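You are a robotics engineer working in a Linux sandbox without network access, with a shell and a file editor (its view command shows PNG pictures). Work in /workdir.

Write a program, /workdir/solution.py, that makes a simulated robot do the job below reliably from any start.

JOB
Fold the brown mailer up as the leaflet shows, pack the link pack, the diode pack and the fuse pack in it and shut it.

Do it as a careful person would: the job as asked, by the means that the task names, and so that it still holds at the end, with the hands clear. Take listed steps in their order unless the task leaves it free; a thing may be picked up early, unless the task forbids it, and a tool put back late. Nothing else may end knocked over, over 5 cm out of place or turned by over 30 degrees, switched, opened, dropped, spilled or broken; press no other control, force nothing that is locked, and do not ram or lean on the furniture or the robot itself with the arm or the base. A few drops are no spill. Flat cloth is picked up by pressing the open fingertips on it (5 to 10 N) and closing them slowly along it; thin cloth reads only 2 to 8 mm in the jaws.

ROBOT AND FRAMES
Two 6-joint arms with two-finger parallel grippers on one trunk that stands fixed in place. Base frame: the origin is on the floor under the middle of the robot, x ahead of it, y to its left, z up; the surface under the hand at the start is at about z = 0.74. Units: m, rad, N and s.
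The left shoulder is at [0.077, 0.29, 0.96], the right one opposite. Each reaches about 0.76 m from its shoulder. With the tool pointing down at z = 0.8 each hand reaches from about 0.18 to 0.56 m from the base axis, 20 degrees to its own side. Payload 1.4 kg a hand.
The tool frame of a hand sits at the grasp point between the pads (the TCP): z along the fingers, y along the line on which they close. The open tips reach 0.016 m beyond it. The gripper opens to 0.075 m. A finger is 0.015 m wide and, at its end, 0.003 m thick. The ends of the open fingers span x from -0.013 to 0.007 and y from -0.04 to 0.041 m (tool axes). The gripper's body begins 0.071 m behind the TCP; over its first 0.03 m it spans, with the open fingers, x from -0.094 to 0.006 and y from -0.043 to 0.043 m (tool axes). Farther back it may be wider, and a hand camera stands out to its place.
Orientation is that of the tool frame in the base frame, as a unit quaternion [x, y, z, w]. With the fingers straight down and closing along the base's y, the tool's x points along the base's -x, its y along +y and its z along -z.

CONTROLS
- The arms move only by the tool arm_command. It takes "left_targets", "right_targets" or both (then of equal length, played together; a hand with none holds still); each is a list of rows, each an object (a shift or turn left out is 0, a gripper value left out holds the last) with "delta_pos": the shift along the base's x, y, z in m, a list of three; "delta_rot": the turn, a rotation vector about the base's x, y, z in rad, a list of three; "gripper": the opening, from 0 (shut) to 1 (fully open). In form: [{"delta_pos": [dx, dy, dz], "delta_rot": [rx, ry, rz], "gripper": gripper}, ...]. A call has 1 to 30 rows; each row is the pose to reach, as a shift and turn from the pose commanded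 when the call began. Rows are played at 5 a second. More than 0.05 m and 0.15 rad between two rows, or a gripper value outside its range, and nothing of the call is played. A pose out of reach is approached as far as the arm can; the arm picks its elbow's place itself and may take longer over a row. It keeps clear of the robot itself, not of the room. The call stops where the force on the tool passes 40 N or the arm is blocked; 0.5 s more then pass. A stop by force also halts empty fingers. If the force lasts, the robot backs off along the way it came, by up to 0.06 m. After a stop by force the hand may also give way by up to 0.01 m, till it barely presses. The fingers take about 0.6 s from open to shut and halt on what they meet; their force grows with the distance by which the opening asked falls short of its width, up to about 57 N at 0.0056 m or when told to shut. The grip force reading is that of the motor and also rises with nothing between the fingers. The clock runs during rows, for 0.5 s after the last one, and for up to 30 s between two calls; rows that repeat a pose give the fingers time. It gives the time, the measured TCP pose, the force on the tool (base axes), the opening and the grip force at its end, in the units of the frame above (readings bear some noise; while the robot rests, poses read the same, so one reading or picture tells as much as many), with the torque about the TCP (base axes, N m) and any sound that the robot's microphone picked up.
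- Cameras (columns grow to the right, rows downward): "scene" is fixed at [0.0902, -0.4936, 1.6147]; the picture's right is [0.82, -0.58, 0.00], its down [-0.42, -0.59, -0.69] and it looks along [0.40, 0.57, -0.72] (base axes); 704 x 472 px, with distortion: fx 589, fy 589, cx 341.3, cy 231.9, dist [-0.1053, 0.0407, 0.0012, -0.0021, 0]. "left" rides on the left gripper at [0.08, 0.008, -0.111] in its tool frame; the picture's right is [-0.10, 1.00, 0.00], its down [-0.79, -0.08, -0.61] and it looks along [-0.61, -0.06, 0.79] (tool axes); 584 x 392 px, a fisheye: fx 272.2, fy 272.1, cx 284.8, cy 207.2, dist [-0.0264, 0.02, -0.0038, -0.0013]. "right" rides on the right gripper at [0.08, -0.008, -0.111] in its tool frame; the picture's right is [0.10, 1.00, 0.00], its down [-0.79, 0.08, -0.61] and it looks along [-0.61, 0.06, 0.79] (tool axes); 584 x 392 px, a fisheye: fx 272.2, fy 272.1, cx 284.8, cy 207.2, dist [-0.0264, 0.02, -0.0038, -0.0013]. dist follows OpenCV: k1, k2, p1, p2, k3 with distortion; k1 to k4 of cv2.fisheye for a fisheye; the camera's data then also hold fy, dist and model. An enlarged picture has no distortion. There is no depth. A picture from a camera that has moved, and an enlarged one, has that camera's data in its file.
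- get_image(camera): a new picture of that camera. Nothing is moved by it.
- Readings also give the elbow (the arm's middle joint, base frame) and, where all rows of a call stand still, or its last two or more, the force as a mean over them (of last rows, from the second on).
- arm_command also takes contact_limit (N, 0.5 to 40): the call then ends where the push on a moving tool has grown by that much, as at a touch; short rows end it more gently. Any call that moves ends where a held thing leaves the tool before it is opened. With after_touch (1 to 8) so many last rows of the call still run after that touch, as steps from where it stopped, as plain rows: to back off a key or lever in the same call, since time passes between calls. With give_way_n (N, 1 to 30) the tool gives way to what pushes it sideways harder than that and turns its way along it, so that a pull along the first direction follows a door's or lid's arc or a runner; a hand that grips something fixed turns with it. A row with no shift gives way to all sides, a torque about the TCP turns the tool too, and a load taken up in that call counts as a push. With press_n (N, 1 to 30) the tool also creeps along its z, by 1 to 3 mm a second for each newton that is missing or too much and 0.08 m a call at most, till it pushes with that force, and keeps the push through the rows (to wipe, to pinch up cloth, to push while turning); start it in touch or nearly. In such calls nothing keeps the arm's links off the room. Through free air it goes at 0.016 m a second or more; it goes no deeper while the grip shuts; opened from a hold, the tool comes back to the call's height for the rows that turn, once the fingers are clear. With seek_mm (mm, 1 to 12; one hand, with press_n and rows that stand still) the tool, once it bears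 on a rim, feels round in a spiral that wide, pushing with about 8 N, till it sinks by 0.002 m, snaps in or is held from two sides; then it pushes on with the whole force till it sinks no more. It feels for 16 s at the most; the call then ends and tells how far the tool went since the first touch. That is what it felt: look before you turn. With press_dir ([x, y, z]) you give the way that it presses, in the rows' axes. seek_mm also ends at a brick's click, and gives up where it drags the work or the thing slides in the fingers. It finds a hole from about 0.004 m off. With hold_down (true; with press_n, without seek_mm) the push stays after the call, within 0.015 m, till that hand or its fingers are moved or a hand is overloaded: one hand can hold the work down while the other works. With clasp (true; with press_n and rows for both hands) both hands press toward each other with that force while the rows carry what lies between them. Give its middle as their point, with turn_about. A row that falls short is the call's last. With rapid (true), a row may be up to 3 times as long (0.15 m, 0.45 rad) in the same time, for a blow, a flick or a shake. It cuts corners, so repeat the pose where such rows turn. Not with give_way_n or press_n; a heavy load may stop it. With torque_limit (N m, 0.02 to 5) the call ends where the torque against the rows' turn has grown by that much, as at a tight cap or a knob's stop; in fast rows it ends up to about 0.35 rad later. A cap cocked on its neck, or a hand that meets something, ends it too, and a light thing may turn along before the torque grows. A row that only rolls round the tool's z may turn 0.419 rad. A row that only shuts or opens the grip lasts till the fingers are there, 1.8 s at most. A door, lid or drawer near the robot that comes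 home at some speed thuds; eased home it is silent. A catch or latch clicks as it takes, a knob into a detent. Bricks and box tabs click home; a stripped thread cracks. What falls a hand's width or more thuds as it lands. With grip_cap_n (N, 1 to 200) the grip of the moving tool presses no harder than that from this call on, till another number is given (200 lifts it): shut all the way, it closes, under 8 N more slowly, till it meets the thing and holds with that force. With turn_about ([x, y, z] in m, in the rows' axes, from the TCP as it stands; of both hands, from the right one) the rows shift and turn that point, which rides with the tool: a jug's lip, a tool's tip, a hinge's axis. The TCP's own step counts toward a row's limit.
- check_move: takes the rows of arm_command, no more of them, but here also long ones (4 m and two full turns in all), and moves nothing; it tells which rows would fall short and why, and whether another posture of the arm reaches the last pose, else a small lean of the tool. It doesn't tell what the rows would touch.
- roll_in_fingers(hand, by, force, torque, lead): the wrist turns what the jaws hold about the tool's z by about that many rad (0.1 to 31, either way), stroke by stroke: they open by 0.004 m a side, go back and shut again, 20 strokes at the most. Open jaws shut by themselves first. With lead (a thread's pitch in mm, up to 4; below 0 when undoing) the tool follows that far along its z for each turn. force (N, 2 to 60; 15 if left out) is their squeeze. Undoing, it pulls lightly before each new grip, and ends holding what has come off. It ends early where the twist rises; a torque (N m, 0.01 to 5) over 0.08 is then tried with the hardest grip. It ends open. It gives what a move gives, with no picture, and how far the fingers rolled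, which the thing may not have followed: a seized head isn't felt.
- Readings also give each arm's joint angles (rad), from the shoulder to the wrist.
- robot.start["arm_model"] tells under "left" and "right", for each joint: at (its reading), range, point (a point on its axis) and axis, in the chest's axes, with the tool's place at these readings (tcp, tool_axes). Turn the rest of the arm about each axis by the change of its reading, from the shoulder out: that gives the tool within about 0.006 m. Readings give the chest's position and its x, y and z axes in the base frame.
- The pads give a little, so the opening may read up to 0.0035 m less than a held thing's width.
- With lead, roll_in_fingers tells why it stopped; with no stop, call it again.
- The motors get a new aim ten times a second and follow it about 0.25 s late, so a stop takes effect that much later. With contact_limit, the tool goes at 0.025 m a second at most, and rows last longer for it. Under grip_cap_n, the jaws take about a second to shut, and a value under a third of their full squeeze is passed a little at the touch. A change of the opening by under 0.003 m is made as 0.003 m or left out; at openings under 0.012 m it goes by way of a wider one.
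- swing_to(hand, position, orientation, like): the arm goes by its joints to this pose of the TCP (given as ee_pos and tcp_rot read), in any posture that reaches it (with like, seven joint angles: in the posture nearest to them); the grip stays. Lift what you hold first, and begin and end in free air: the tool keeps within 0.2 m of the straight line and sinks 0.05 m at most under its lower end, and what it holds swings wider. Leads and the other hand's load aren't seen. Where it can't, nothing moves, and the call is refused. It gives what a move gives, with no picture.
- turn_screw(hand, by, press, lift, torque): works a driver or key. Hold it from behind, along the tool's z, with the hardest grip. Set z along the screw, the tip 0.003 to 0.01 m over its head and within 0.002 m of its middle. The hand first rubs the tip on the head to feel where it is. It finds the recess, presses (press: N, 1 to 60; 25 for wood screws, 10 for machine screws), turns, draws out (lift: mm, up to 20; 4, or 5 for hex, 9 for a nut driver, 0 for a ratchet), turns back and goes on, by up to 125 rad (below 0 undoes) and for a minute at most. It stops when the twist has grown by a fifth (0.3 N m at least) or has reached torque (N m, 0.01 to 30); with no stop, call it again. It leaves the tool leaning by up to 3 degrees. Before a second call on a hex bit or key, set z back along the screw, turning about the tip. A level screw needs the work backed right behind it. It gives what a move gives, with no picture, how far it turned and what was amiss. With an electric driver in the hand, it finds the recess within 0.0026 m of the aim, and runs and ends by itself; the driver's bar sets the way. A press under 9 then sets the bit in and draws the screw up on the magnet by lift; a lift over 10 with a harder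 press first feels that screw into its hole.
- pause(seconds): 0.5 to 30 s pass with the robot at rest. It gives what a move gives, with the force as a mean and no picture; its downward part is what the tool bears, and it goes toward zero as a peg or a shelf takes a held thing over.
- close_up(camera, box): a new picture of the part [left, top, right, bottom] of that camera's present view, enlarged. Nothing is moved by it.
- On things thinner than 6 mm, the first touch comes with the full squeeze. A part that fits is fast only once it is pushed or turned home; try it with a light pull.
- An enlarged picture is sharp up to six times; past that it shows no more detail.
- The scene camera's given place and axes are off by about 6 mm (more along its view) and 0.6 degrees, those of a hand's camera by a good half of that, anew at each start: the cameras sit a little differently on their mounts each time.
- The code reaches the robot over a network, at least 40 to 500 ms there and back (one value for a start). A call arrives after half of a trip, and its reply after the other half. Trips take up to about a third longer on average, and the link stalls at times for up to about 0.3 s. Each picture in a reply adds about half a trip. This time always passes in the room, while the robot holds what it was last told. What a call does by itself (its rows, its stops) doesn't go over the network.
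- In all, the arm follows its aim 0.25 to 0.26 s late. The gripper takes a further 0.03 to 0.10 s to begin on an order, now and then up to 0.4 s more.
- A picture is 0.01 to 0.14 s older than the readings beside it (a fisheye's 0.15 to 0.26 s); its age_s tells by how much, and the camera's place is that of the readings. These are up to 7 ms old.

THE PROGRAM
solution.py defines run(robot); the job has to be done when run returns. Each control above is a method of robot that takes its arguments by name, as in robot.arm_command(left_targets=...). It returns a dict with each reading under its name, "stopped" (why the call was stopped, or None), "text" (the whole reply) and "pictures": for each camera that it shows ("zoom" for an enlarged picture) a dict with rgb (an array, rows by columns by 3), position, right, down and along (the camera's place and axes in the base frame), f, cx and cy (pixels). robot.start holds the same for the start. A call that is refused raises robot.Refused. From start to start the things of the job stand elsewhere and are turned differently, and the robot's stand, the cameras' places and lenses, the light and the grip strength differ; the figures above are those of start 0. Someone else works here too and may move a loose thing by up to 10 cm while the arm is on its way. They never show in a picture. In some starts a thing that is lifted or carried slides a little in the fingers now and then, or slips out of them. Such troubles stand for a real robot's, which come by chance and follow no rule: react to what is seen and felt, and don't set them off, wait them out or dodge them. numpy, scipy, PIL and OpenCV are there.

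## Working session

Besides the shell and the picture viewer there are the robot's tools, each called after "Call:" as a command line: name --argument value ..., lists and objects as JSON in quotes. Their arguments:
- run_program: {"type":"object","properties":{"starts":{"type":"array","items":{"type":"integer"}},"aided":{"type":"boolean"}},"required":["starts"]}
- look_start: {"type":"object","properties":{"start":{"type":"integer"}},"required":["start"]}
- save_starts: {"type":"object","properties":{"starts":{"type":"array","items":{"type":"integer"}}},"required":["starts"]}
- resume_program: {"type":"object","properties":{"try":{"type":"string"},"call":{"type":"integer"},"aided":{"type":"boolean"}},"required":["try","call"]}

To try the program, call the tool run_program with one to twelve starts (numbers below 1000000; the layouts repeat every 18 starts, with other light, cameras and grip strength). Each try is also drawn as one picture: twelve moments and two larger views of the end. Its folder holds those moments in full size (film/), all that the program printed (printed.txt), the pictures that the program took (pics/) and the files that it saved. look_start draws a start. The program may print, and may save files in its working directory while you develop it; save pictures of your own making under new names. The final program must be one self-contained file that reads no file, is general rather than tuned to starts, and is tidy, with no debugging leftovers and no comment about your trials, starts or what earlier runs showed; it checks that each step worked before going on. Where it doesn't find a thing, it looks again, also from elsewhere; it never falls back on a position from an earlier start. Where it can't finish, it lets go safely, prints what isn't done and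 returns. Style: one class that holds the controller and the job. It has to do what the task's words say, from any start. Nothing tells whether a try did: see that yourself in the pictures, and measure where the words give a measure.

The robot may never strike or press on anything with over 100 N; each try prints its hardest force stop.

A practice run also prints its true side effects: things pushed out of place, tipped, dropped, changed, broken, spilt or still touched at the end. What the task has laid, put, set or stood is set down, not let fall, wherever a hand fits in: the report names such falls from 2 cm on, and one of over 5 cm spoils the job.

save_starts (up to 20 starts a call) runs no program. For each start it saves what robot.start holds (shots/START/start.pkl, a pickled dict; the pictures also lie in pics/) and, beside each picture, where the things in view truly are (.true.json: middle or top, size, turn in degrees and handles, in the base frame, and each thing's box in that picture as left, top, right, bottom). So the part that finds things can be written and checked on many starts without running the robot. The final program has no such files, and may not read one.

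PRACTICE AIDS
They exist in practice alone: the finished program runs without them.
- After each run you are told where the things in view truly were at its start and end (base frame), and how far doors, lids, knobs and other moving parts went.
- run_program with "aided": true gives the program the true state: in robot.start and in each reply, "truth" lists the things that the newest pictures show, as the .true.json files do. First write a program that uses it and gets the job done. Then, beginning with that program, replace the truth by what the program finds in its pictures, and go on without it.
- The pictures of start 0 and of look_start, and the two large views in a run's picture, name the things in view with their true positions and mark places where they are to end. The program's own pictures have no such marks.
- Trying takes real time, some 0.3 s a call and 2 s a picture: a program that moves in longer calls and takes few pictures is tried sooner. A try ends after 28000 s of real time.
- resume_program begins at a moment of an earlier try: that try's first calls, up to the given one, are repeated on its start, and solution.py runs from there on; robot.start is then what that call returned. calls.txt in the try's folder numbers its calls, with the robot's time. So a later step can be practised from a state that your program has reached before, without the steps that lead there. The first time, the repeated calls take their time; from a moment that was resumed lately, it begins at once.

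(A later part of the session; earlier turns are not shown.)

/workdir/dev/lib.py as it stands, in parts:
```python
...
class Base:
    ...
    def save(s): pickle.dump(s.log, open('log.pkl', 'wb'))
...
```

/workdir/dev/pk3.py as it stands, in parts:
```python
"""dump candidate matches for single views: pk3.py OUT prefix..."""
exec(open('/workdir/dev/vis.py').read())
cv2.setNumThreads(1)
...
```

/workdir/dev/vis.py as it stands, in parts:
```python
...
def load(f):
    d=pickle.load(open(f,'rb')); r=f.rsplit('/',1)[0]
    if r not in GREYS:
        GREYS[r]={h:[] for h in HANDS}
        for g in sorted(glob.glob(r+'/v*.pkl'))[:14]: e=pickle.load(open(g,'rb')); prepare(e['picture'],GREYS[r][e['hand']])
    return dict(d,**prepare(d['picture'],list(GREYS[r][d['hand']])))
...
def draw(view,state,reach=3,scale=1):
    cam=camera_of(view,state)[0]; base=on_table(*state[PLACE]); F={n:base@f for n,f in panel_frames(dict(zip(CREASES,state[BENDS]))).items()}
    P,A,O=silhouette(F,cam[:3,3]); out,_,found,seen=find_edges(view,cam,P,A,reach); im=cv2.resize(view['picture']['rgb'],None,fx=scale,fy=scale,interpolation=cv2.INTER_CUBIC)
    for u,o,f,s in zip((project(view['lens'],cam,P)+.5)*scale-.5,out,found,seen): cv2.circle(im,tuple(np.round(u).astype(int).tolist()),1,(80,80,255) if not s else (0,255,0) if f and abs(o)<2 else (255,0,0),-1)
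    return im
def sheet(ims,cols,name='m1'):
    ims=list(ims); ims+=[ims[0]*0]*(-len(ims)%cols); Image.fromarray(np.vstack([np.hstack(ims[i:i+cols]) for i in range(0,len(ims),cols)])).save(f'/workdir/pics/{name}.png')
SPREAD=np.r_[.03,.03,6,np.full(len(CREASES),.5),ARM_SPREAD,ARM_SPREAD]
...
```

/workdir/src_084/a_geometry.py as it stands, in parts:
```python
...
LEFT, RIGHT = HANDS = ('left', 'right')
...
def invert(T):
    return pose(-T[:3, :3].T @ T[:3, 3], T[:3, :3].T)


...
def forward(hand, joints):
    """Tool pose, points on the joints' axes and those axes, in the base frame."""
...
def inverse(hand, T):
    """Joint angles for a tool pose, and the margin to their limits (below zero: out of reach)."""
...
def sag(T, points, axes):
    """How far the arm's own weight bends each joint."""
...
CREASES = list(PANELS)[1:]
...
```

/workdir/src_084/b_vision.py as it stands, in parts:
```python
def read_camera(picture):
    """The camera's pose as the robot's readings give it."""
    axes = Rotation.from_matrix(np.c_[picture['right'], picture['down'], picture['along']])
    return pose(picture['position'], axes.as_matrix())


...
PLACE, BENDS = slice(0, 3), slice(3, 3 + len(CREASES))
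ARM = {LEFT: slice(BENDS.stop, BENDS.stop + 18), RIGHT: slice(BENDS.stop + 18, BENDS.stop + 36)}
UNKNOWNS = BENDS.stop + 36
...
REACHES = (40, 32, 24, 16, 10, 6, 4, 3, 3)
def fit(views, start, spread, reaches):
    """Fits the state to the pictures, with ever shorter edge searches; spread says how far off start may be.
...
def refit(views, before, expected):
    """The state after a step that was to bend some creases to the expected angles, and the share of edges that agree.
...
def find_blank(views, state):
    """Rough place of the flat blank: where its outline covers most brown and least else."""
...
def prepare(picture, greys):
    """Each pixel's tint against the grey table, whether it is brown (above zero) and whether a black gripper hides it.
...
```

View /workdir/runs/084_start147/film.png

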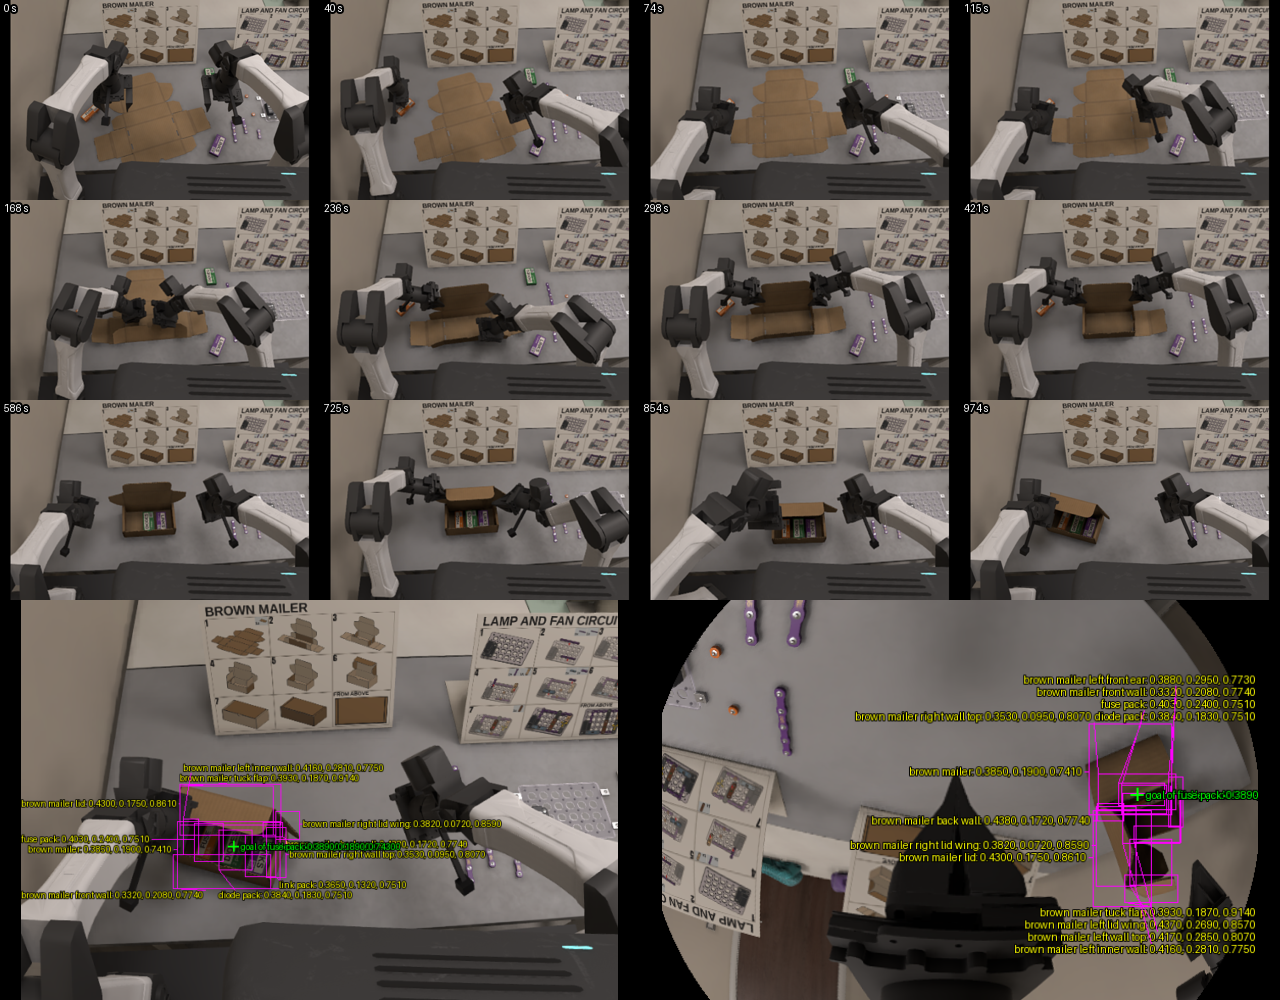

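```bash
cd /workdir; ls runs/084_start147/pics | grep png | tail -40 | tr '\n' ' '; echo; ls runs/084_start147/film; cat runs/084_start147/pics/$(ls runs/084_start147/pics | grep json | tail -1) | head -40; sed -n 300,456p runs/084_start147/calls.txt | awk '{printf "%s:%s%s ", $1,$2,($4=="arm_command"?"":"["$4"]")}'
```

```text
247_left.png 256_right.png 266_right.png 274_right.png 298_right.png 302_left.png 304_right.png 310_right.png 314_right.png 319_left.png 325_right.png 328_right.png 330_right.png 335_left.png 341_right.png 344_right.png 346_left.png 351_right.png 357_left.png 359_left.png 376_right.png 387_right.png 396_left.png 399_left.png 407_right.png 418_right.png 426_left.png 429_left.png 440_left.png 451_left.png 455_right.png 457_right.png 472_left.png 473_right.png 482_left.png 483_right.png 493_left.png 494_right.png 503_left.png 504_right.png 
00_0s.png
01_40s.png
02_74s.png
03_115s.png
04_168s.png
05_236s.png
06_298s.png
07_421s.png
08_586s.png
09_725s.png
10_854s.png
11_974s.png
{"position": [0.2329, -0.2076, 0.9603], "right": [-0.4359, 0.8991, -0.039], "down": [0.392, 0.2287, 0.8911], "along": [0.8102, 0.3731, -0.4521], "f": 272.2, "cx": 284.8, "cy": 207.2, "fy": 272.1, "dist": [-0.0264, 0.02, -0.0038, -0.0013], "model": "fisheye", "age_s": 0.226}300:589.2[get_image] 301:591.6 302:596.2 303:597.6 304:600.2 305:600.3[get_image] 306:602.3 307:604.7 308:606.1 309:608.1 310:611.7 311:611.8[get_image] 312:615.3 313:615.4[get_image] 314:619.1 315:620.9 316:622.7 317:624.1 318:628.3 319:629.9 320:631.5 321:632.5 322:633.9 323:635.1 324:636.5 325:643.0 326:644.0 327:647.6 328:651.5 329:651.5[get_image] 330:652.8 331:656.8 332:658.0 333:660.8 334:662.6 335:663.8 336:668.2 337:671.2 338:674.9 339:674.9[get_image] 340:677.7 341:680.7 342:682.1 343:683.7 344:685.1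 345:687.7 346:691.1 347:691.2[get_image] 348:696.4 349:697.8 350:697.9[get_image] 351:699.3 352:702.9 353:704.7 354:706.3 355:707.7 356:710.3 357:713.7 358:713.8[get_image] 359:714.9 360:718.7 361:719.9 362:722.7 363:724.5 364:725.7 365:730.1 366:733.1 367:736.8 368:736.8[get_image] 369:742.2 370:745.2 371:746.6 372:748.2 373:749.6 374:752.2 375:755.6 376:755.7[get_image] 377:760.7 378:762.1 379:762.1[get_image] 380:767.1 381:771.1 382:772.3 383:775.1 384:777.0 385:778.0 386:782.4 387:785.6 388:789.2 389:789.3[get_image] 390:794.1 391:797.9 392:799.1 393:801.9 394:803.7 395:804.9 396:809.3 397:812.5 398:816.1 399:816.2[get_image] 400:821.1 401:824.3 402:827.5 403:827.6[get_image] 404:832.4 405:832.5[get_image] 406:839.8 407:842.4 408:844.0 409:845.9 410:847.6 411:851.3 412:854.5 413:857.7 414:861.0 415:863.0 416:865.0 417:867.0 418:869.0 419:869.1[get_image] 420:869.2[get_image] 421:880.3 422:881.7 423:883.3 424:886.5 425:889.7 426:893.1 427:895.1 428:897.1 429:897.2[get_image] 430:897.4[get_image] 431:908.4 432:909.8 433:911.4 434:914.6 435:918.2 436:921.5 437:923.5 438:925.5 439:925.5[get_image] 440:925.7[get_image] 441:935.0 442:936.4 443:938.0 444:941.2 445:945.0 446:948.2 447:950.2 448:952.2 449:952.3[get_image] 450:952.4[get_image] 451:962.3 452:964.3 453:966.3 454:968.3 455:971.5 456:973.5 
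```

```bash
cd /workdir; python3 - <<'EOF'
from PIL import Image, ImageDraw
d='runs/084_start147/pics/'
names=['376_right','387_right','396_left','399_left','407_right','418_right','426_left','429_left','440_left','451_left','455_right','457_right']
W,H=584,392
im=Image.new('RGB',(3*W,4*H))
for i,n in enumerate(names):
    a=Image.open(d+n+'.png').convert('RGB'); ImageDraw.Draw(a).text((5,5),n,fill='yellow'); im.paste(a,((i%3)*W,(i//3)*H))
im.save('pics/m1.png')
EOF
```

```text
(no output)
```

View /workdir/pics/m1.png

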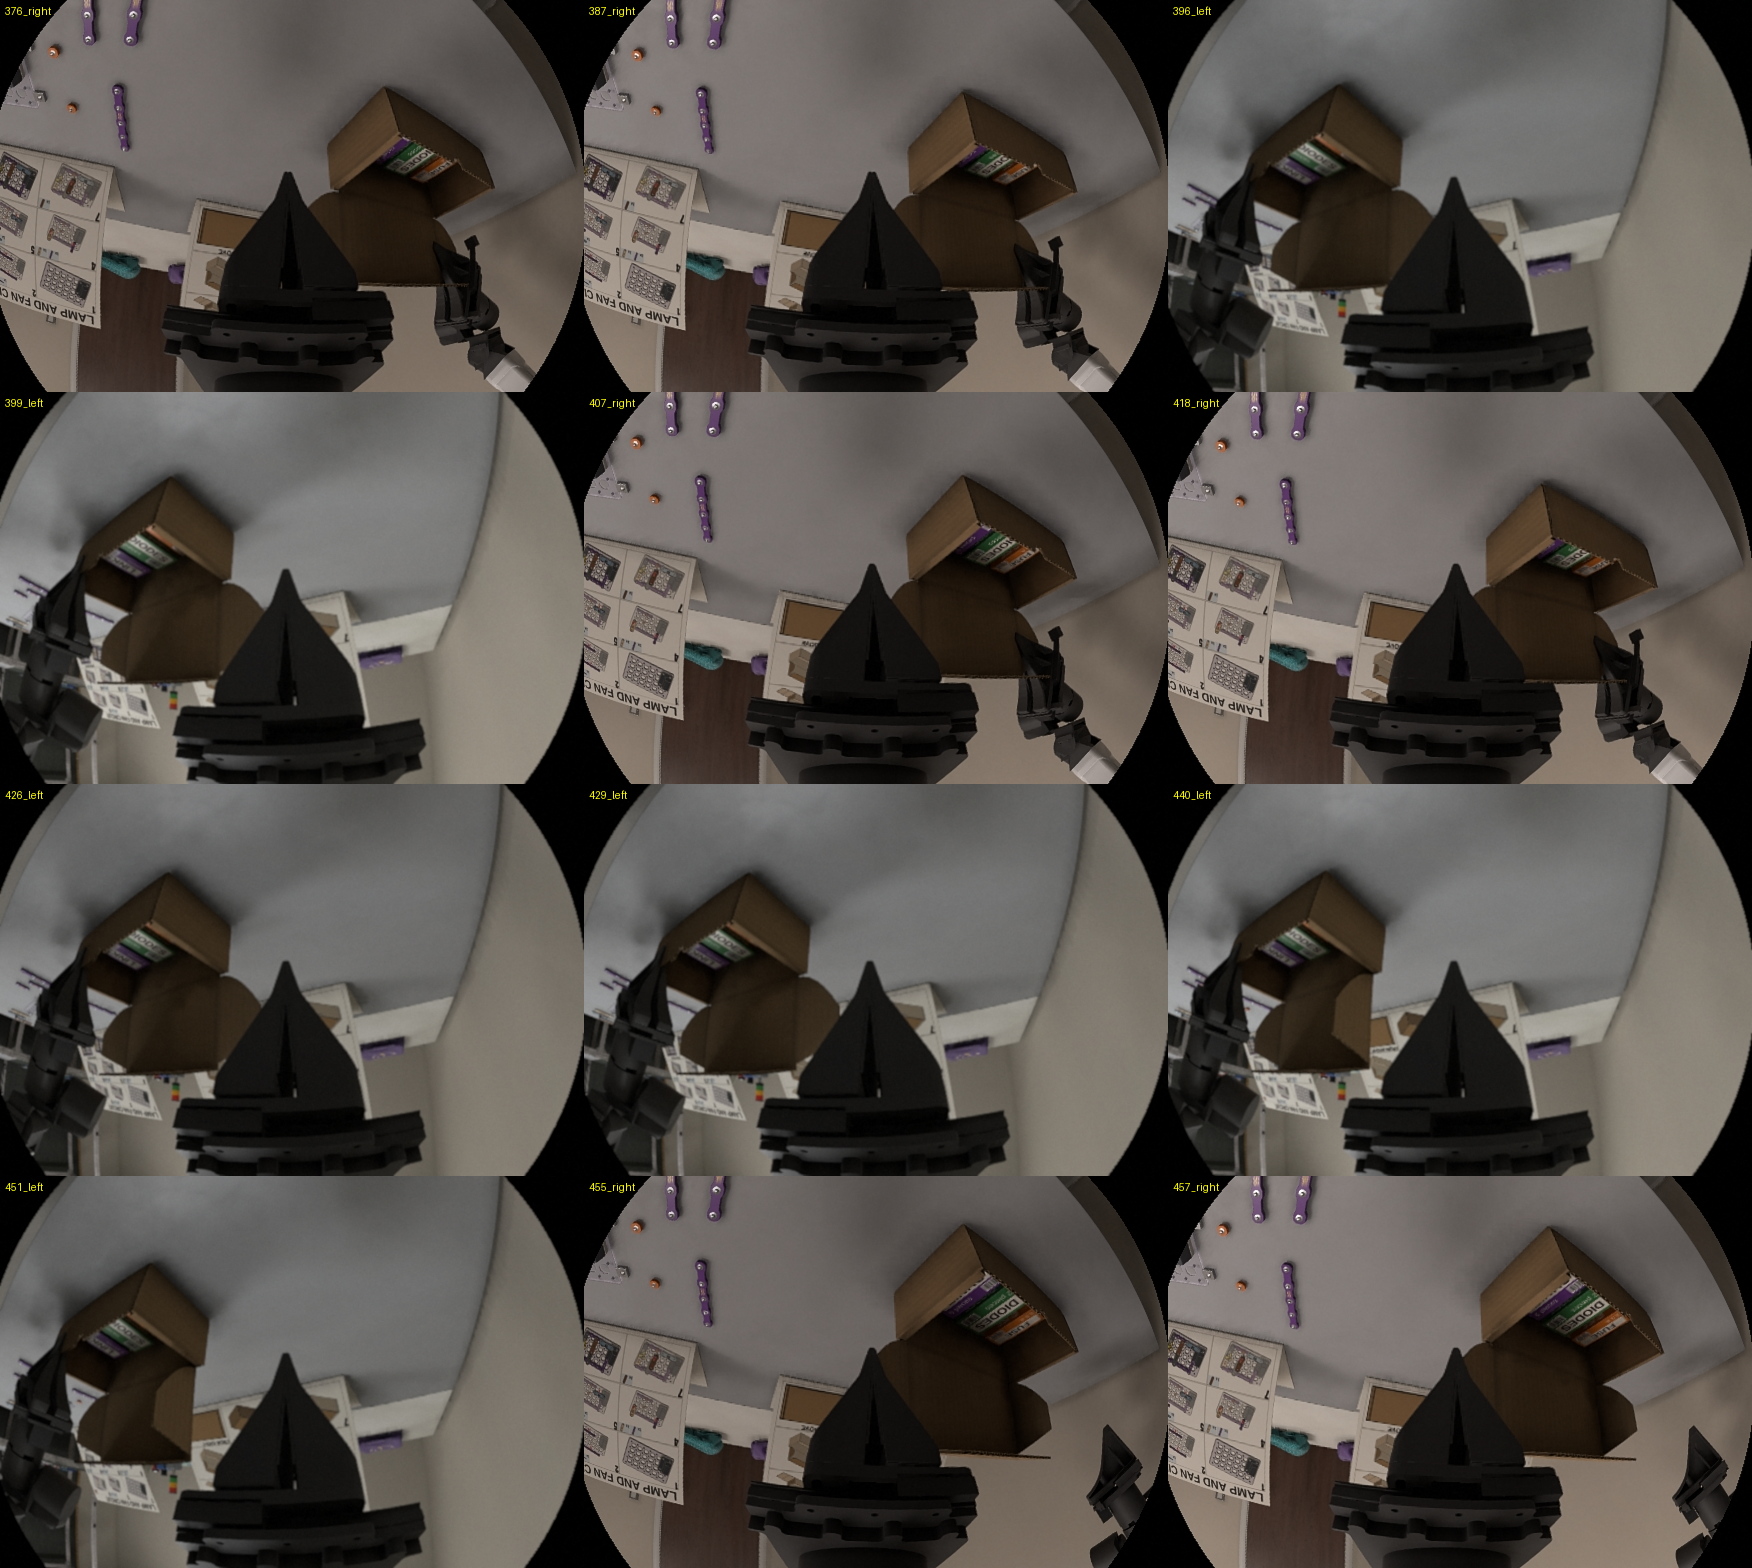

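```bash
cd /workdir; python3 - <<'EOF'
from PIL import Image, ImageDraw
d='runs/084_start147/film/'
a=Image.open(d+'09_725s.png').convert('RGB'); print(a.size)
W,H=a.size
b=Image.open(d+'10_854s.png').convert('RGB')
box=(int(W*.25),int(H*.2),int(W*.8),int(H*.8))
im=Image.new('RGB',(1700,640))
im.paste(a.crop(box).resize((850,640),Image.LANCZOS),(0,0)); im.paste(b.crop(box).resize((850,640),Image.LANCZOS),(850,0)); im.save('pics/m1.png')
EOF
f() { python3 dev/lg.py $1 $2 $3 | sed -e 's/\[[a-z]*([-0-9,]*)[-0-9,]*\] *//g' | cut -c1-200; }; for r in runs/082_* runs/083_*; do f $(basename $r) 18 18 | grep -E "fold_wing|sweep|ease_off" | sed -e 's/g0.0f[^ ]*//; s/[0-9]* [a-z_]* R//; s/box([-0-9,]*)[-0-9]*//; s/tilt[0-9]*//; s/lid=[-0-9]*//; s/  */ /g' | sed -n '2,7p' | tr '\n' '|'; echo; done; grep -n "wing" src/a_geometry.py
```

```text
(640, 400)
(86,126,119)e(-2,-4,0) |(22,112,120)e(-5,0,-0) lw=3 rw=68|(23,74,124)e(-2,-3,3) rw=118|(30,64,112)e(-1,1,-5) rw=132|(46,54,127)e(6,1,3) rw=155|(0,161,142)e(4,-0,2) lw=1 rw=88|
(84,129,111)e(-3,-1,-8)|(20,112,115)e(-6,0,-5) rw=69|(22,76,119)e(-4,-2,-5) rw=117|(29,64,115)e(-3,-0,-10) rw=136|(46,56,126)e(4,2,-3) rw=162|(-6,162,138)e(-2,-0,-2) rw=92|
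(84,130,115)e(-4,0,-4)|(22,112,118)e(-4,0,-2) rw=70|(22,76,122)e(-2,-0,-1) rw=116|(30,63,116)e(-1,1,-5) rw=134|(47,55,125)e(6,3,1) rw=159|(-3,162,138)e(1,0,-2) rw=90|
(86,125,118)e(-2,-5,-1)|(22,113,116)e(-5,1,-4) rw=69|(21,73,124)e(-4,-3,0) rw=121|(27,65,111)e(-5,-0,-9) rw=136|(46,53,126)e(2,-1,-1) rw=167|(-3,161,140)e(1,-1,-0) rw=95|

(87,130,119)e(-1,-0,0)|(22,111,119)e(-4,-0,-1) rw=73|(22,74,123)e(-1,-2,2) rw=118|(31,64,117)e(1,1,-2) rw=133|(46,54,124)e(7,3,3) rw=154|(-2,160,141)e(2,-2,1) lw=1 rw=88|
(83,125,114)e(-5,-5,-4)|(18,109,117)e(-8,-3,-3) rw=75|(21,75,126)e(-3,-6,3) rw=115|(28,66,111)e(-3,-1,-7) rw=127|(44,56,121)e(3,1,-4) rw=149|(-4,159,140)e(-0,-3,-0) rw=84|
(84,128,116)e(-4,-2,-2)|(22,113,120)e(-4,1,-1) rw=66|(23,76,120)e(-1,-0,-1) rw=118|(29,63,116)e(-2,2,-5) rw=136|(47,55,125)e(5,4,1) rw=165|(-1,163,142)e(3,1,2) rw=94|
(87,132,114)e(-0,2,-4)|(22,115,116)e(-5,3,-4) rw=70|(25,75,127)e(-1,0,4) rw=121|(29,64,110)e(-2,3,-8) rw=134|(48,56,126)e(5,5,0) rw=158|(-2,164,139)e(1,2,-1) rw=90|
(84,132,113)e(-3,2,-6) |(19,113,119)e(-7,1,-1) rw=71|(23,78,120)e(-3,-0,-1) rw=116|(32,64,116)e(-0,2,-5) rw=138|(47,54,125)e(7,3,1) rw=164|(-4,161,141)e(-0,-0,1) rw=94|
(85,127,119)e(-3,-3,1)|(23,113,122)e(-3,2,2) rw=66|(24,74,121)e(-1,-2,2) rw=117|(31,63,115)e(1,1,-3) rw=133|(45,54,126)e(6,2,4) rw=154|(-2,162,143)e(2,1,3) lw=1 rw=87|
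(87,130,118)e(-0,-0,-0)|(25,115,119)e(-1,4,-1) rw=64|(25,72,123)e(1,-0,2) rw=121|(31,63,116)e(1,2,-3) rw=134|(46,53,125)e(7,3,3) rw=158|(-1,161,143)e(3,-0,2) rw=90|
(85,129,118)e(-3,-1,-0)|(22,113,119)e(-4,1,-2) rw=71|(22,73,122)e(-3,-3,0) rw=120|(29,65,113)e(-3,1,-7) rw=132|(48,55,127)e(6,2,2) rw=160|(-2,162,140)e(2,0,-0) rw=91|
(84,130,117)e(-4,0,-2)|(20,112,119)e(-6,0,-1) rw=70|(25,77,126)e(-0,-1,5) rw=118|(28,65,111)e(-2,2,-6) rw=134|(46,53,124)e(4,2,1) rw=164|(-3,162,142)e(1,1,2) rw=93|
(85,130,118)e(-3,-0,-1)|(22,113,119)e(-5,2,-1) rw=67|(24,75,125)e(-1,-1,4) rw=117|(31,64,114)e(0,1,-3) rw=132|(47,55,124)e(7,4,2) lw=1 rw=154|(-1,162,143)e(2,0,3) rw=87|
(85,128,116)e(-3,-2,-3) |(20,112,118)e(-6,-0,-2) rw=67|(22,76,122)e(-2,-2,-0) rw=116|(28,65,114)e(-3,1,-7) rw=132|(46,56,125)e(4,4,-1) lw=1 rw=157|(-4,162,140)e(0,0,0) rw=89|
(85,129,114)e(-2,-1,-4) |(20,112,117)e(-7,0,-3) rw=70|(23,75,125)e(-2,-2,3) rw=117|(30,65,114)e(-1,1,-5) rw=133|(45,55,123)e(4,2,-0) rw=157|(-3,163,140)e(1,1,-0) rw=89|
(87,129,113)e(-1,-1,-5)g0.7f[1,1,3]|(19,110,117)e(-8,-1,-4)g0.7f[6,0,-3] rw=73|(23,77,122)e(-2,-2,-1)g0.7f[1,2,3] rw=115|(31,64,119)e(0,-0,-3)g0.7f[1,2,3] rw=135|(43,54,119)e(4,1,-3)g0.7f[-2,2,3] rw=155|(-3,160,140)e(1,-2,-0)g0.7f[5,-3,-2] rw=88|
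(85,130,118)e(-3,0,-1) |(20,113,118)e(-6,1,-2) rw=68|(23,74,124)e(-3,-3,2) rw=118|(30,66,111)e(-1,2,-7) rw=134|(46,55,125)e(5,3,-0) rw=161|(-3,162,141)e(1,0,1) rw=92|

(83,129,113)e(-5,-1,-6) |(17,114,116)e(-9,2,-4) rw=69|(25,79,121)e(-3,0,-3) rw=114|(29,65,113)e(-4,2,-10) rw=131|(47,55,125)e(3,4,-3) rw=156|(-3,164,139)e(1,2,-1) rw=89|
(82,130,119)e(-6,0,0)|(22,115,121)e(-4,4,1) rw=62|(26,74,122)e(-1,-0,2) rw=121|(31,63,114)e(-0,2,-4) rw=138|(45,54,126)e(5,3,3) rw=161|(-2,163,143)e(2,1,3) rw=92|
(85,129,119)e(-2,-1,1)|(22,113,120)e(-4,1,0) rw=68|(24,76,123)e(-1,0,2) rw=116|(30,63,114)e(-1,2,-4) rw=133|(47,55,125)e(6,4,3) rw=159|(-1,164,143)e(3,3,3) rw=90|
(85,131,119)e(-3,1,0)|(22,114,119)e(-4,2,-1) rw=67|(24,75,123)e(-2,0,2) rw=119|(29,65,112)e(-3,4,-7) rw=136|(47,54,125)e(4,4,-0) rw=167|(-3,163,140)e(1,1,-0) rw=95|
206:    wing = [(123, 92), (223, 92), (204, 147), (168, 147), (145, 131), (130, 115), (124, 100)]
220:                ('wing', 'lid', 92, wing)):
```

View /workdir/pics/m1.png

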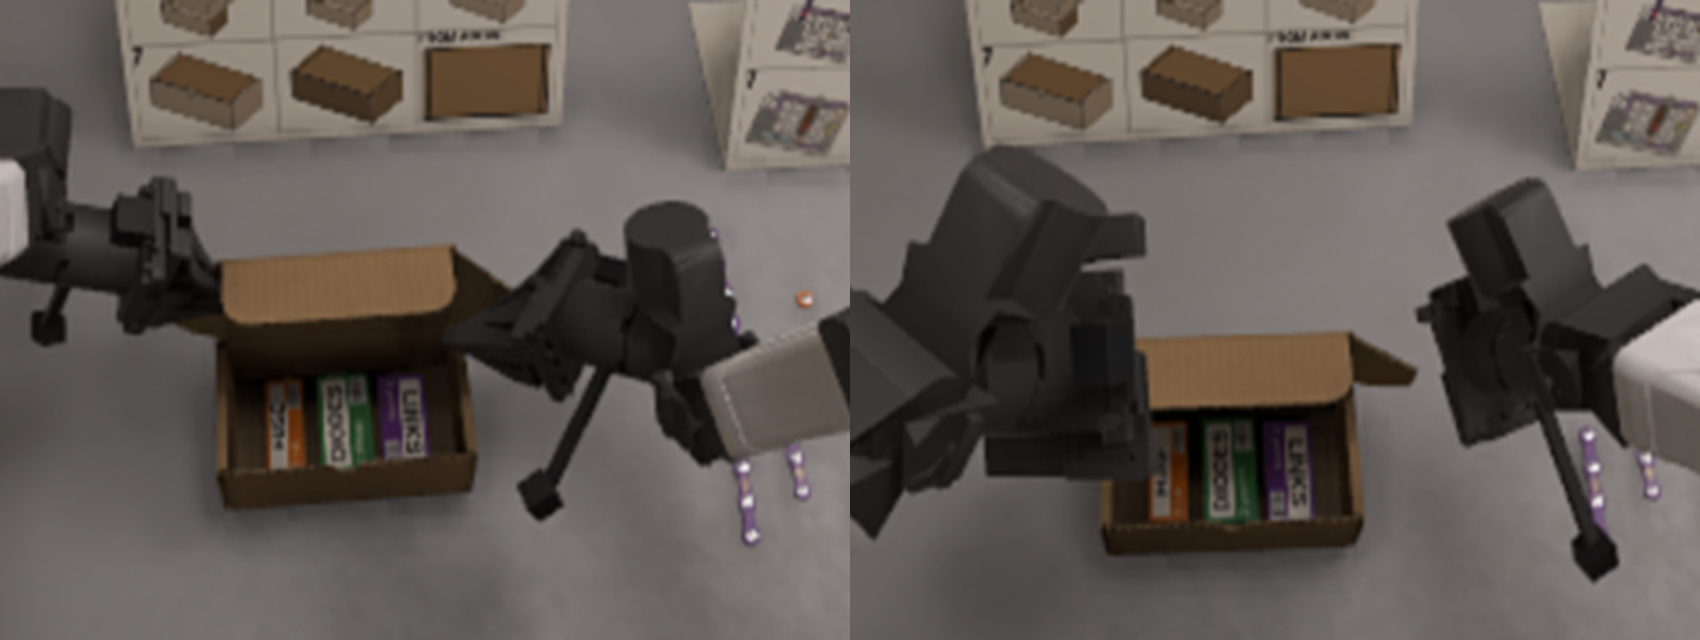

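```bash
cd /workdir; sed -n 1,135p src/b_vision.py; grep -n "BACKLASH\|^ARM_SPREAD\|^FRICTION\|^BIAS" src/a_geometry.py; cat dev/vis.py
```

```text
def read_camera(picture):
    """The camera's pose as the robot's readings give it."""
    axes = Rotation.from_matrix(np.c_[picture['right'], picture['down'], picture['along']])
    return pose(picture['position'], axes.as_matrix())


def project(lens, camera, points):
    """Pixels of base-frame points in a fisheye camera."""
    local = apply(invert(camera), points)
    radius = np.linalg.norm(local[..., :2], axis=-1, keepdims=True) + 1e-12
    angle = np.arctan2(radius, local[..., 2:])
    bent = np.minimum(angle, 1.5)
    bent = angle * (1 + sum(k * bent ** (2 * i + 2) for i, k in enumerate(lens['dist'])))
    return local[..., :2] / radius * bent * [lens['f'], lens['fy']] + [lens['cx'], lens['cy']]


def sample(image, pixels, outside=0.):
    return map_coordinates(image, [pixels[..., 1], pixels[..., 0]], order=1, cval=outside)


def outline_points(outline, spacing=.005):
    """Points along an outline, clear of its corners, with the edge's direction at each."""
    points, directions = [], []
    for a, b in zip(outline, np.roll(outline, -1, 0)):
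        length = np.linalg.norm(b - a)
        count = int((length - .006) / spacing)
        for along in .003 + (np.arange(count) + .5) / max(count, 1) * (length - .006):
            points.append([*(a + (b - a) * along / length), 0])
            directions.append([*((b - a) / length), 0])
    return np.array(points), np.array(directions)


def plain_edges(outline):
    """Outline points of a panel without those at the thumb notch and the locking tabs."""
    points, directions = outline_points(outline)
    keep = np.ones(len(points), bool)
    for x, y, radius in ((.1215, 0, .014), (.0295, .2375, .011)):
        keep &= np.linalg.norm(np.abs(points[:, :2]) - [x, y], axis=1) > radius
    return points[keep], directions[keep]


EDGES = {name: plain_edges(outline) for name, (*_, outline) in PANELS.items()}


def first_hit(frames, eye, points):
    """Distance from the eye, toward each point, to the nearest panel."""
    rays, nearest = unit(points - eye), np.full(len(points), np.inf)
    for name, (*_, outline) in PANELS.items():
        start, along = apply(invert(frames[name]), eye), rays @ frames[name][:3, :3]
        depth = (CARD / 2 - start[2]) / (along[:, 2] + 1e-12)
        hit = (depth > 0) & within(outline, start + along * depth[:, None])
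        nearest[hit] = np.minimum(nearest, depth)[hit]
    return nearest


def silhouette(frames, eye):
    """Points on the mailer's silhouette, the outward direction across the view and the panel of each."""
    points, across, owners = [], [], []
    for index, (name, (local, directions)) in enumerate(EDGES.items()):
        F = frames[name]
        here = apply(F, local + CARD / 2 * Z)
        outward = unit(np.cross(directions @ F[:3, :3].T, here - eye))
        facing = (outward * (np.cross(directions, Z) @ F[:3, :3].T)).sum(1)
        keep, outward = np.abs(facing) > .12, outward * np.sign(facing)[:, None]
        points.append((here + np.outer(np.sign(outward @ F[:3, 2]), CARD / 2 * F[:3, 2]))[keep])
        across.append(outward[keep])
        owners.append(np.full(keep.sum(), index))
    points, across, owners = np.vstack(points), np.vstack(across), np.concatenate(owners)
    free = np.isinf(first_hit(frames, eye, np.vstack([points + d * across for d in (.002, .006)]))).reshape(2, -1)
    return points[free.all(0)], across[free.all(0)], owners[free.all(0)]


def find_edges(view, camera, points, across, reach):
    """Looks across each silhouette point for the step from brown to grey.

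    Returns how many pixels out it lies, pixels per metre, whether it was found and whether it could be seen.
    """
    pixels = project(view['lens'], camera, points)
    stride = project(view['lens'], camera, points + .001 * across) - pixels
    offsets, rows = np.arange(-reach - 2, reach + 2.01, .5), np.arange(len(points))
    line = pixels[:, None] + offsets[:, None] * unit(stride)[:, None]
    brown, hidden = sample(view['brown'], line), sample(view['foreign'], line, 1.) > 0
    before, last, first, after = brown[:, :-7], brown[:, 3:-4], brown[:, 4:-3], brown[:, 7:]
    steps = (last > 0) & (first <= 0) & (before - after > .17) & ~hidden[:, :-7] & ~hidden[:, 7:]
    out = offsets[3:-4] + .5 * last / np.maximum(last - first, 1e-6)
    best, middle = np.where(steps, np.abs(out), np.inf).argmin(1), len(offsets) // 2
    return (np.where(steps, out, reach)[rows, best], 1000 * np.linalg.norm(stride, axis=1), steps.any(1),
            ~hidden[:, middle - 6:middle + 7].any(1))


def carried_by(crease):
    """For each panel, whether bending this crease moves it."""
    def follows(name):
        return name is not None and (name == crease or follows(PANELS[name][0]))

    return np.array([follows(name) for name in PANELS])


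CARRIED = {crease: carried_by(crease) for crease in CREASES}

# Layout of the vector that the picture fit estimates: the mailer's place, its creases, and for each arm the errors
# of its joint readings, of its camera's mount and of its stand.
PLACE, BENDS = slice(0, 3), slice(3, 3 + len(CREASES))
ARM = {LEFT: slice(BENDS.stop, BENDS.stop + 18), RIGHT: slice(BENDS.stop + 18, BENDS.stop + 36)}
UNKNOWNS = BENDS.stop + 36
ARM_SPREAD = np.r_[.012, .012, .012, .04, .04, .04, [.004] * 3, [.005] * 3, .012, .004, .002, .006, .01, .001]


def stand_of(hand, errors):
    """How the whole arm sits off its nominal place."""
    R = from_vector(errors[15:])
    return pose(errors[12:15] + SHOULDER[hand] - R @ SHOULDER[hand], R)


def camera_of(view, state, play=0.):
    """The camera's true pose, with the joints' points and axes."""
    errors = state[ARM[view['hand']]]
    T, points, axes = forward(view['hand'], view['joints'] + errors[:6] + play)
    stand, mount = stand_of(view['hand'], errors), view['mount'] @ pose(errors[6:9], from_vector(errors[9:12]))
    return stand @ T @ mount, apply(stand, points), axes @ stand[:3, :3].T


def edge_terms(view, state, play, reach):
    """One picture's edge errors in pixels and their derivatives by the state and by the joints' play."""
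    camera, joints, axes = camera_of(view, state, play)
    base = on_table(*state[PLACE])
    frames = {name: base @ F for name, F in panel_frames(dict(zip(CREASES, state[BENDS]))).items()}
    points, across, owners = silhouette(frames, camera[:3, 3])
    out, scale, found, seen = find_edges(view, camera, points, across, reach)

    def swing(axis, point):
        return np.cross(points - point, across) @ axis

    slopes = np.zeros((len(points), UNKNOWNS))
    slopes[:, PLACE] = np.c_[across[:, :2], DEG * swing(Z, base[:3, 3])]
28:FRICTION = np.array([.006, .028, .015, .014, .015, .014])
29:BIAS = np.array([0, .004, .002, .001, 0, 0])
30:BACKLASH = np.array([.0033, .0012, 0, .002, .0014, .0008])
import sys,glob,pickle,time
exec(open('/workdir/src/a_geometry.py').read()); exec(open('/workdir/src/b_vision.py').read())
from PIL import Image
np.set_printoptions(precision=4,suppress=True,linewidth=200)
def load(f):
    d=pickle.load(open(f,'rb')); r=f.rsplit('/',1)[0]
    if r not in GREYS:
        GREYS[r]={h:[] for h in HANDS}
        for g in sorted(glob.glob(r+'/v*.pkl'))[:14]: e=pickle.load(open(g,'rb')); prepare(e['picture'],GREYS[r][e['hand']])
    return dict(d,**prepare(d['picture'],list(GREYS[r][d['hand']])))
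GREYS={}
def truth(views,name='brown mailer'):
    for v in views[::-1]:
        for t in v['truth'] or []:
            if t['name']==name: return t
def tplace(views): t=truth(views); return np.array([*t['centre'][:2],t['yaw']+90])
def draw(view,state,reach=3,scale=1):
    cam=camera_of(view,state)[0]; base=on_table(*state[PLACE]); F={n:base@f for n,f in panel_frames(dict(zip(CREASES,state[BENDS]))).items()}
    P,A,O=silhouette(F,cam[:3,3]); out,_,found,seen=find_edges(view,cam,P,A,reach); im=cv2.resize(view['picture']['rgb'],None,fx=scale,fy=scale,interpolation=cv2.INTER_CUBIC)
    for u,o,f,s in zip((project(view['lens'],cam,P)+.5)*scale-.5,out,found,seen): cv2.circle(im,tuple(np.round(u).astype(int).tolist()),1,(80,80,255) if not s else (0,255,0) if f and abs(o)<2 else (255,0,0),-1)
    return im
def sheet(ims,cols,name='m1'):
    ims=list(ims); ims+=[ims[0]*0]*(-len(ims)%cols); Image.fromarray(np.vstack([np.hstack(ims[i:i+cols]) for i in range(0,len(ims),cols)])).save(f'/workdir/pics/{name}.png')
SPREAD=np.r_[.03,.03,6,np.full(len(CREASES),.5),ARM_SPREAD,ARM_SPREAD]
def tstate(v,state=None):
    s=(v['state'] if state is None else state).copy(); m=v['truth']['brown mailer']
    s[PLACE]=place_of(v['G']@on_table(*m['centre'][:2],m['yaw']+90)@pose([-.0012,0,0]))
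    for c,a in v['angles'].items(): s[BENDS][CREASES.index(c)]=a
    return s
def V(run,n): return load(glob.glob(f'/workdir/runs/{run}*/v{n:03d}.pkl')[0])
```

```bash
cd /workdir; sed -n 135,290p src/b_vision.py
```

```text
    slopes[:, PLACE] = np.c_[across[:, :2], DEG * swing(Z, base[:3, 3])]
    for column, name in enumerate(CREASES, BENDS.start):
        F, (_, point, axis, _) = frames[name], PANELS[name]
        slopes[:, column] = DEG * swing(F[:3, :3] @ axis, apply(F, point)) * CARRIED[name][owners]
    by_joint = -np.array([swing(axis, point) for axis, point in zip(axes, joints)]).T
    slopes[:, ARM[view['hand']]] = np.c_[by_joint, -across @ camera[:3, :3], -swing(camera[:3, :3], camera[:3, 3]),
                                         -across, -swing(np.eye(3), SHOULDER[view['hand']])]
    return out, scale[:, None] * slopes, scale[:, None] * by_joint, found, seen, owners


REACHES = (40, 32, 24, 16, 10, 6, 4, 3, 3)


def fit(views, start, spread, reaches):
    """Fits the state to the pictures, with ever shorter edge searches; spread says how far off start may be.

    Returns the state, its uncertainty, and for each picture and panel how many edge points agree and are in sight.
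    """
    count = len(views)
    start, weight = np.r_[start, np.zeros(6 * count)], np.r_[spread, np.full(6 * count, .0015)] ** -2.
    state = start.copy()
    for reach in reaches:
        terms = [edge_terms(view, state, state[UNKNOWNS + 6 * i:][:6], reach) for i, view in enumerate(views)]
        errors, found = (np.concatenate([term[i] for term in terms]) for i in (0, 3))
        slopes = np.vstack([np.c_[term[1], np.kron(np.eye(count)[i], term[2])] for i, term in enumerate(terms)])
        step = np.zeros(len(state))
        for _ in range(4):
            trust = found / (1 + ((errors - slopes @ step) / (reach / 4)) ** 2) / max(1.5, reach / 2) ** 2
            normal = slopes.T @ (trust[:, None] * slopes) + np.diag(weight)
            step = np.linalg.solve(normal, slopes.T @ (trust * errors) - weight * (state - start))
        state += step
    agree = np.array([np.bincount(owners, hit & seen & (np.abs(out) < 2), len(PANELS))
                      for out, _, _, hit, seen, owners in terms])
    in_sight = np.array([np.bincount(owners, seen, len(PANELS)) for *_, seen, owners in terms])
    return state[:UNKNOWNS], np.sqrt(np.diag(np.linalg.inv(normal)))[:UNKNOWNS], agree, in_sight


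def refit(views, before, expected):
    """The state after a step that was to bend some creases to the expected angles, and the share of edges that agree.

    The fit starts from several outcomes of the step and, while the edges disagree, from ever more distant places.
    """
    spread = np.r_[.015, .015, 4, [8 if crease in ('back', 'lid') else 3 for crease in CREASES],
                   np.full(UNKNOWNS - BENDS.stop, 1e-5)]
    changed = [BENDS.start + CREASES.index(crease) for crease in expected]
    spread[changed], random, best = 10, np.random.default_rng(0), (-np.inf,)
    for attempt in range(60):
        start = (before if attempt < 4 or attempt % 2 else best[2]).copy()
        share = (1, .7, .35, 0)[attempt] if attempt < 4 else random.choice([1, 1, .5, 0], len(changed))
        start[changed] = before[changed] + share * (list(expected.values()) - before[changed])
        if attempt >= 4:
            start[PLACE] += random.normal(size=3) * [.001, .001, .2] * (attempt if attempt % 2 else 12)
            start[BENDS] += random.normal(size=len(CREASES)) * 1.5 * spread[BENDS] * (attempt % 4 == 0)
        state, _, agree, in_sight = fit(views, start, spread, REACHES)
        score = 1.3 * agree.sum() - in_sight.sum() - 6 * (attempt > 0)
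        best = max(best, (score, agree.sum() / max(in_sight.sum(), 60), state), key=lambda result: result[0])
        if best[1] > .9 and (attempt >= 3 or not expected):
            break
    return best[2], best[1]


CELL = .004
GRID = np.stack(np.meshgrid(np.arange(.05, .85, CELL), np.arange(-.55, .65, CELL), indexing='ij'), -1)
BLANK = [outline for *_, outline in PANELS.values()]


def rectangle(x0, x1, y0, y1):
    return np.array([[x0, y0], [x1, y0], [x1, y1], [x0, y1]])


def footprint(size, margin=0.):
    x, y = np.array(size[:2]) / 2 + margin
    return rectangle(-x, x, -y, y)


def placed(outlines, x, y, yaw):
    return [outline @ turn(Z, yaw)[:2, :2].T + [x, y] for outline in outlines]


def drawn(outlines, grid=GRID):
    """The cells of a grid that convex outlines cover."""
    image = np.zeros(grid.shape[:2], np.uint8)
    for outline in outlines:
        cells = (outline - grid[0, 0]) / (grid[1, 1] - grid[0, 0])
        cv2.fillConvexPoly(image, np.round(cells[:, ::-1] * 16).astype(np.int32), 1, shift=4)
    return image.astype(np.float32)


def square_grid(half, cell):
    steps = np.arange(-round(half / cell), round(half / cell) + 1) * cell
    return np.stack(np.meshgrid(steps, steps, indexing='ij'), -1)


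def stamp(outlines, cell=CELL):
    return drawn(outlines, square_grid(np.abs(np.vstack(outlines)).max() + cell, cell))


def grown(mask, distance, cell=CELL):
    size = 2 * round(distance / cell) + 1
    return cv2.dilate(mask.astype(np.float32), cv2.getStructuringElement(cv2.MORPH_ELLIPSE, (size, size)))


def covered(image, shape):
    """For each cell, the sum of the image under a shape laid there."""
    return cv2.filter2D(image.astype(np.float32), -1, shape, borderType=cv2.BORDER_CONSTANT)


def peak(image):
    return np.unravel_index(image.argmax(), image.shape)


def on_grid(image, points):
    """The values of an image over the table at these points."""
    cells = (np.asarray(points)[..., :2] - GRID[0, 0]) / CELL
    return map_coordinates(image, [cells[..., 0], cells[..., 1]], order=0, mode='nearest')


def from_above(view, state, image, grid=GRID, height=0., outside=0.):
    """A picture's values on a level grid over the table."""
    points = np.dstack([grid, np.full(grid.shape[:2], TABLE + height)])
    return sample(image, project(view['lens'], camera_of(view, state)[0], points), outside)


def find_blank(views, state):
    """Rough place of the flat blank: where its outline covers most brown and least else."""
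    votes = sum(from_above(view, state, (1 - view['hidden']) * np.sign(view['brown']))
                for view in views)
    scores = {yaw: covered(votes, stamp(placed(BLANK, 0, 0, yaw))) for yaw in range(-180, 180, 4)}
    yaw = max(scores, key=lambda yaw: scores[yaw].max())
    return (*GRID[peak(scores[yaw])], yaw)


def shadow(eye, pack, height=0.):
    """The outline that a pack covers, seen from the eye, on a level plane."""
    *place, size = pack
    outline, above = placed([footprint(size)], *place)[0], eye[2] - TABLE
    faces = [eye[:2] + (outline - eye[:2]) * (above - height) / (above - z) for z in (0, size[2])]
    return cv2.convexHull(np.vstack(faces).astype(np.float32))[:, 0]


def find_obstacles(views, state, packs):
    """The cells, the blank and the packs aside, whose colour is not that of the table round the blank."""
    blank = grown(drawn(placed(BLANK, *state[PLACE])), .012)
    around, tints, behind = grown(blank, .04) > blank, [], []
    for view in views:
        behind.append(grown(drawn([shadow(camera_of(view, state)[0][:3, 3], pack) for pack in packs]), .008) > 0)
        unseen = behind[-1] | (from_above(view, state, view['hidden'], outside=1.) > 0)
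        tint = np.ma.array([from_above(view, state, channel) for channel in view['tint']], mask=[unseen] * 2)
        tints.append(tint - np.ma.median(tint[:, around], 1)[:, None, None])
    warm, green = np.ma.median(np.ma.array(tints), 0)
    unlike = np.ma.hypot(warm, 1.5 * green).filled(~np.any(behind, 0))
    return (cv2.medianBlur(unlike.astype(np.float32), 3) > .065) & (blank == 0)


# Each pack's size, and the planes that bound its colour (red over blue, green over both, brightness, one).
PACKS = {'link pack': ((.085, .040, .017), [(0, -1, 0, -.09), (-.3, 0, 0, .11)]),
```

```bash
cd /workdir; cat > dev/pv.py <<'EOF'
"""Views from a pure run's pics folder."""
exec(open('/workdir/dev/vis.py').read())
import json,os
MOUNT={}
for f in sorted(glob.glob('/workdir/runs/083_start131/v00[12].pkl')):
    d=pickle.load(open(f,'rb')); MOUNT[d['hand']]=d['mount']
class Run:
    def __init__(s,run):
        s.d=f'/workdir/runs/{run}/pics/'; s.names=sorted(f[:-4] for f in os.listdir(s.d) if f.endswith('.png') and 'scene' not in f and not f.startswith('000')); s.greys={h:[] for h in HANDS}
        s.sv=[s.view(n,True) for n in s.names[:14]]
        start=np.zeros(UNKNOWNS); start[PLACE]=find_blank(s.sv,start); s.state=fit(s.sv,start,SPREAD,REACHES)[0]
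    def view(s,n,keep=False):
        if isinstance(n,int): n=[x for x in s.names if int(x[:3])==n][0]
        h=n.split('_')[1]; p=json.load(open(s.d+n+'.json')); p['rgb']=np.array(Image.open(s.d+n+'.png').convert('RGB'))
        j=inverse(h,read_camera(p)@invert(MOUNT[h]))[0]
        return dict(prepare(p,s.greys[h] if keep else list(s.greys[h])),hand=h,mount=MOUNT[h],joints=j+sag(*forward(h,j)),picture=p,n=n)
def setb(state,**k):
    s=state.copy()
    for c,a in k.items(): s[BENDS][CREASES.index(c.replace('_',' '))]=a
    return s
def show(s): return str(np.round(s[PLACE],4))+' '+' '.join(f"{''.join(w[0] for w in c.split()) if ' ' in c else c}={a:.0f}" for c,a in zip(CREASES,s[BENDS]))
def tray(state,x=.395,y=.05):
    s=state.copy(); s[PLACE]=[x,y,0]; s[BENDS]=90
    return setb(s,lid=0,tuck=0,left_wing=0,right_wing=0)
EOF
cat > /tmp/t1.py <<'EOF'
exec(open('/workdir/dev/pv.py').read())
R=Run('084_start147'); print(R.state[PLACE], R.state[ARM[LEFT]], R.state[ARM[RIGHT]])
s=tray(R.state); ims=[]
for n,e in ((351,{}),(357,{}),(359,{}),(376,{'tuck':78}),(387,{'right wing':30}),(396,{'right wing':30}),(399,{}),(407,{}),(418,{}),(426,{}),(429,{})):
    v=R.view(n); s,a=refit([v],s,e); print(v['n'],round(a,2),show(s)); 
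    if n in (376,387,396,407,418,426): ims.append(draw(v,s))
sheet(ims,3)
EOF
python3 /tmp/t1.py
```

```text
[ 0.3452  0.0386 14.2302] [ 0.0001 -0.0016  0.0006 -0.0276 -0.0107 -0.0039 -0.0012 -0.0015  0.0031 -0.005  -0.0016 -0.0008 -0.0001  0.0027 -0.0012  0.0038 -0.0093 -0.    ] [ 0.0013 -0.0107  0.0058 -0.0421 -0.007   0.0237 -0.0014  0.0035 -0.0068  0.0043  0.0039  0.0039 -0.0023 -0.0027 -0.0009 -0.0049 -0.0092  0.    ]
351_right 0.96 [0.3909 0.0508 0.6439] front=89 back=88 lid=3 tuck=-0 lfe=90 lbe=90 lo=93 lt=90 li=90 lw=3 rfe=90 rbe=90 ro=91 rt=90 ri=90 rw=-0
357_left 0.92 [0.3897 0.0554 0.7769] front=89 back=88 lid=4 tuck=-0 lfe=90 lbe=90 lo=93 lt=90 li=90 lw=-0 rfe=90 rbe=90 ro=89 rt=90 ri=90 rw=1
359_left 0.95 [0.391  0.0554 0.626 ] front=89 back=88 lid=3 tuck=-0 lfe=90 lbe=90 lo=94 lt=90 li=90 lw=-0 rfe=90 rbe=90 ro=90 rt=89 ri=90 rw=1
376_right 0.99 [0.3914 0.0514 0.8053] front=89 back=85 lid=5 tuck=78 lfe=89 lbe=90 lo=93 lt=90 li=90 lw=2 rfe=90 rbe=90 ro=90 rt=89 ri=90 rw=1
387_right 0.92 [0.3973 0.0505 1.8439] front=87 back=81 lid=6 tuck=81 lfe=92 lbe=95 lo=87 lt=98 li=89 lw=13 rfe=88 rbe=86 ro=89 rt=95 ri=92 rw=-7
396_left 0.96 [0.3956 0.0499 1.3787] front=88 back=86 lid=1 tuck=81 lfe=92 lbe=95 lo=92 lt=99 li=89 lw=14 rfe=88 rbe=86 ro=93 rt=95 ri=92 rw=29
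399_left 0.97 [0.3937 0.0496 0.9516] front=88 back=87 lid=0 tuck=81 lfe=92 lbe=95 lo=93 lt=98 li=89 lw=15 rfe=88 rbe=86 ro=93 rt=95 ri=92 rw=28
407_right 0.98 [0.3945 0.0436 0.1596] front=88 back=84 lid=1 tuck=81 lfe=91 lbe=95 lo=92 lt=99 li=89 lw=15 rfe=88 rbe=86 ro=91 rt=95 ri=92 rw=29
418_right 0.89 [0.3979 0.0421 1.7217] front=88 back=80 lid=4 tuck=81 lfe=91 lbe=95 lo=89 lt=99 li=89 lw=18 rfe=88 rbe=85 ro=89 rt=95 ri=92 rw=28
426_left 0.97 [0.3958 0.0409 0.8396] front=88 back=85 lid=3 tuck=81 lfe=91 lbe=95 lo=92 lt=98 li=90 lw=17 rfe=88 rbe=85 ro=93 rt=95 ri=92 rw=27
429_left 0.97 [ 0.3897  0.0371 -0.7061] front=89 back=86 lid=2 tuck=81 lfe=91 lbe=95 lo=93 lt=99 li=90 lw=16 rfe=88 rbe=85 ro=94 rt=95 ri=92 rw=27
```

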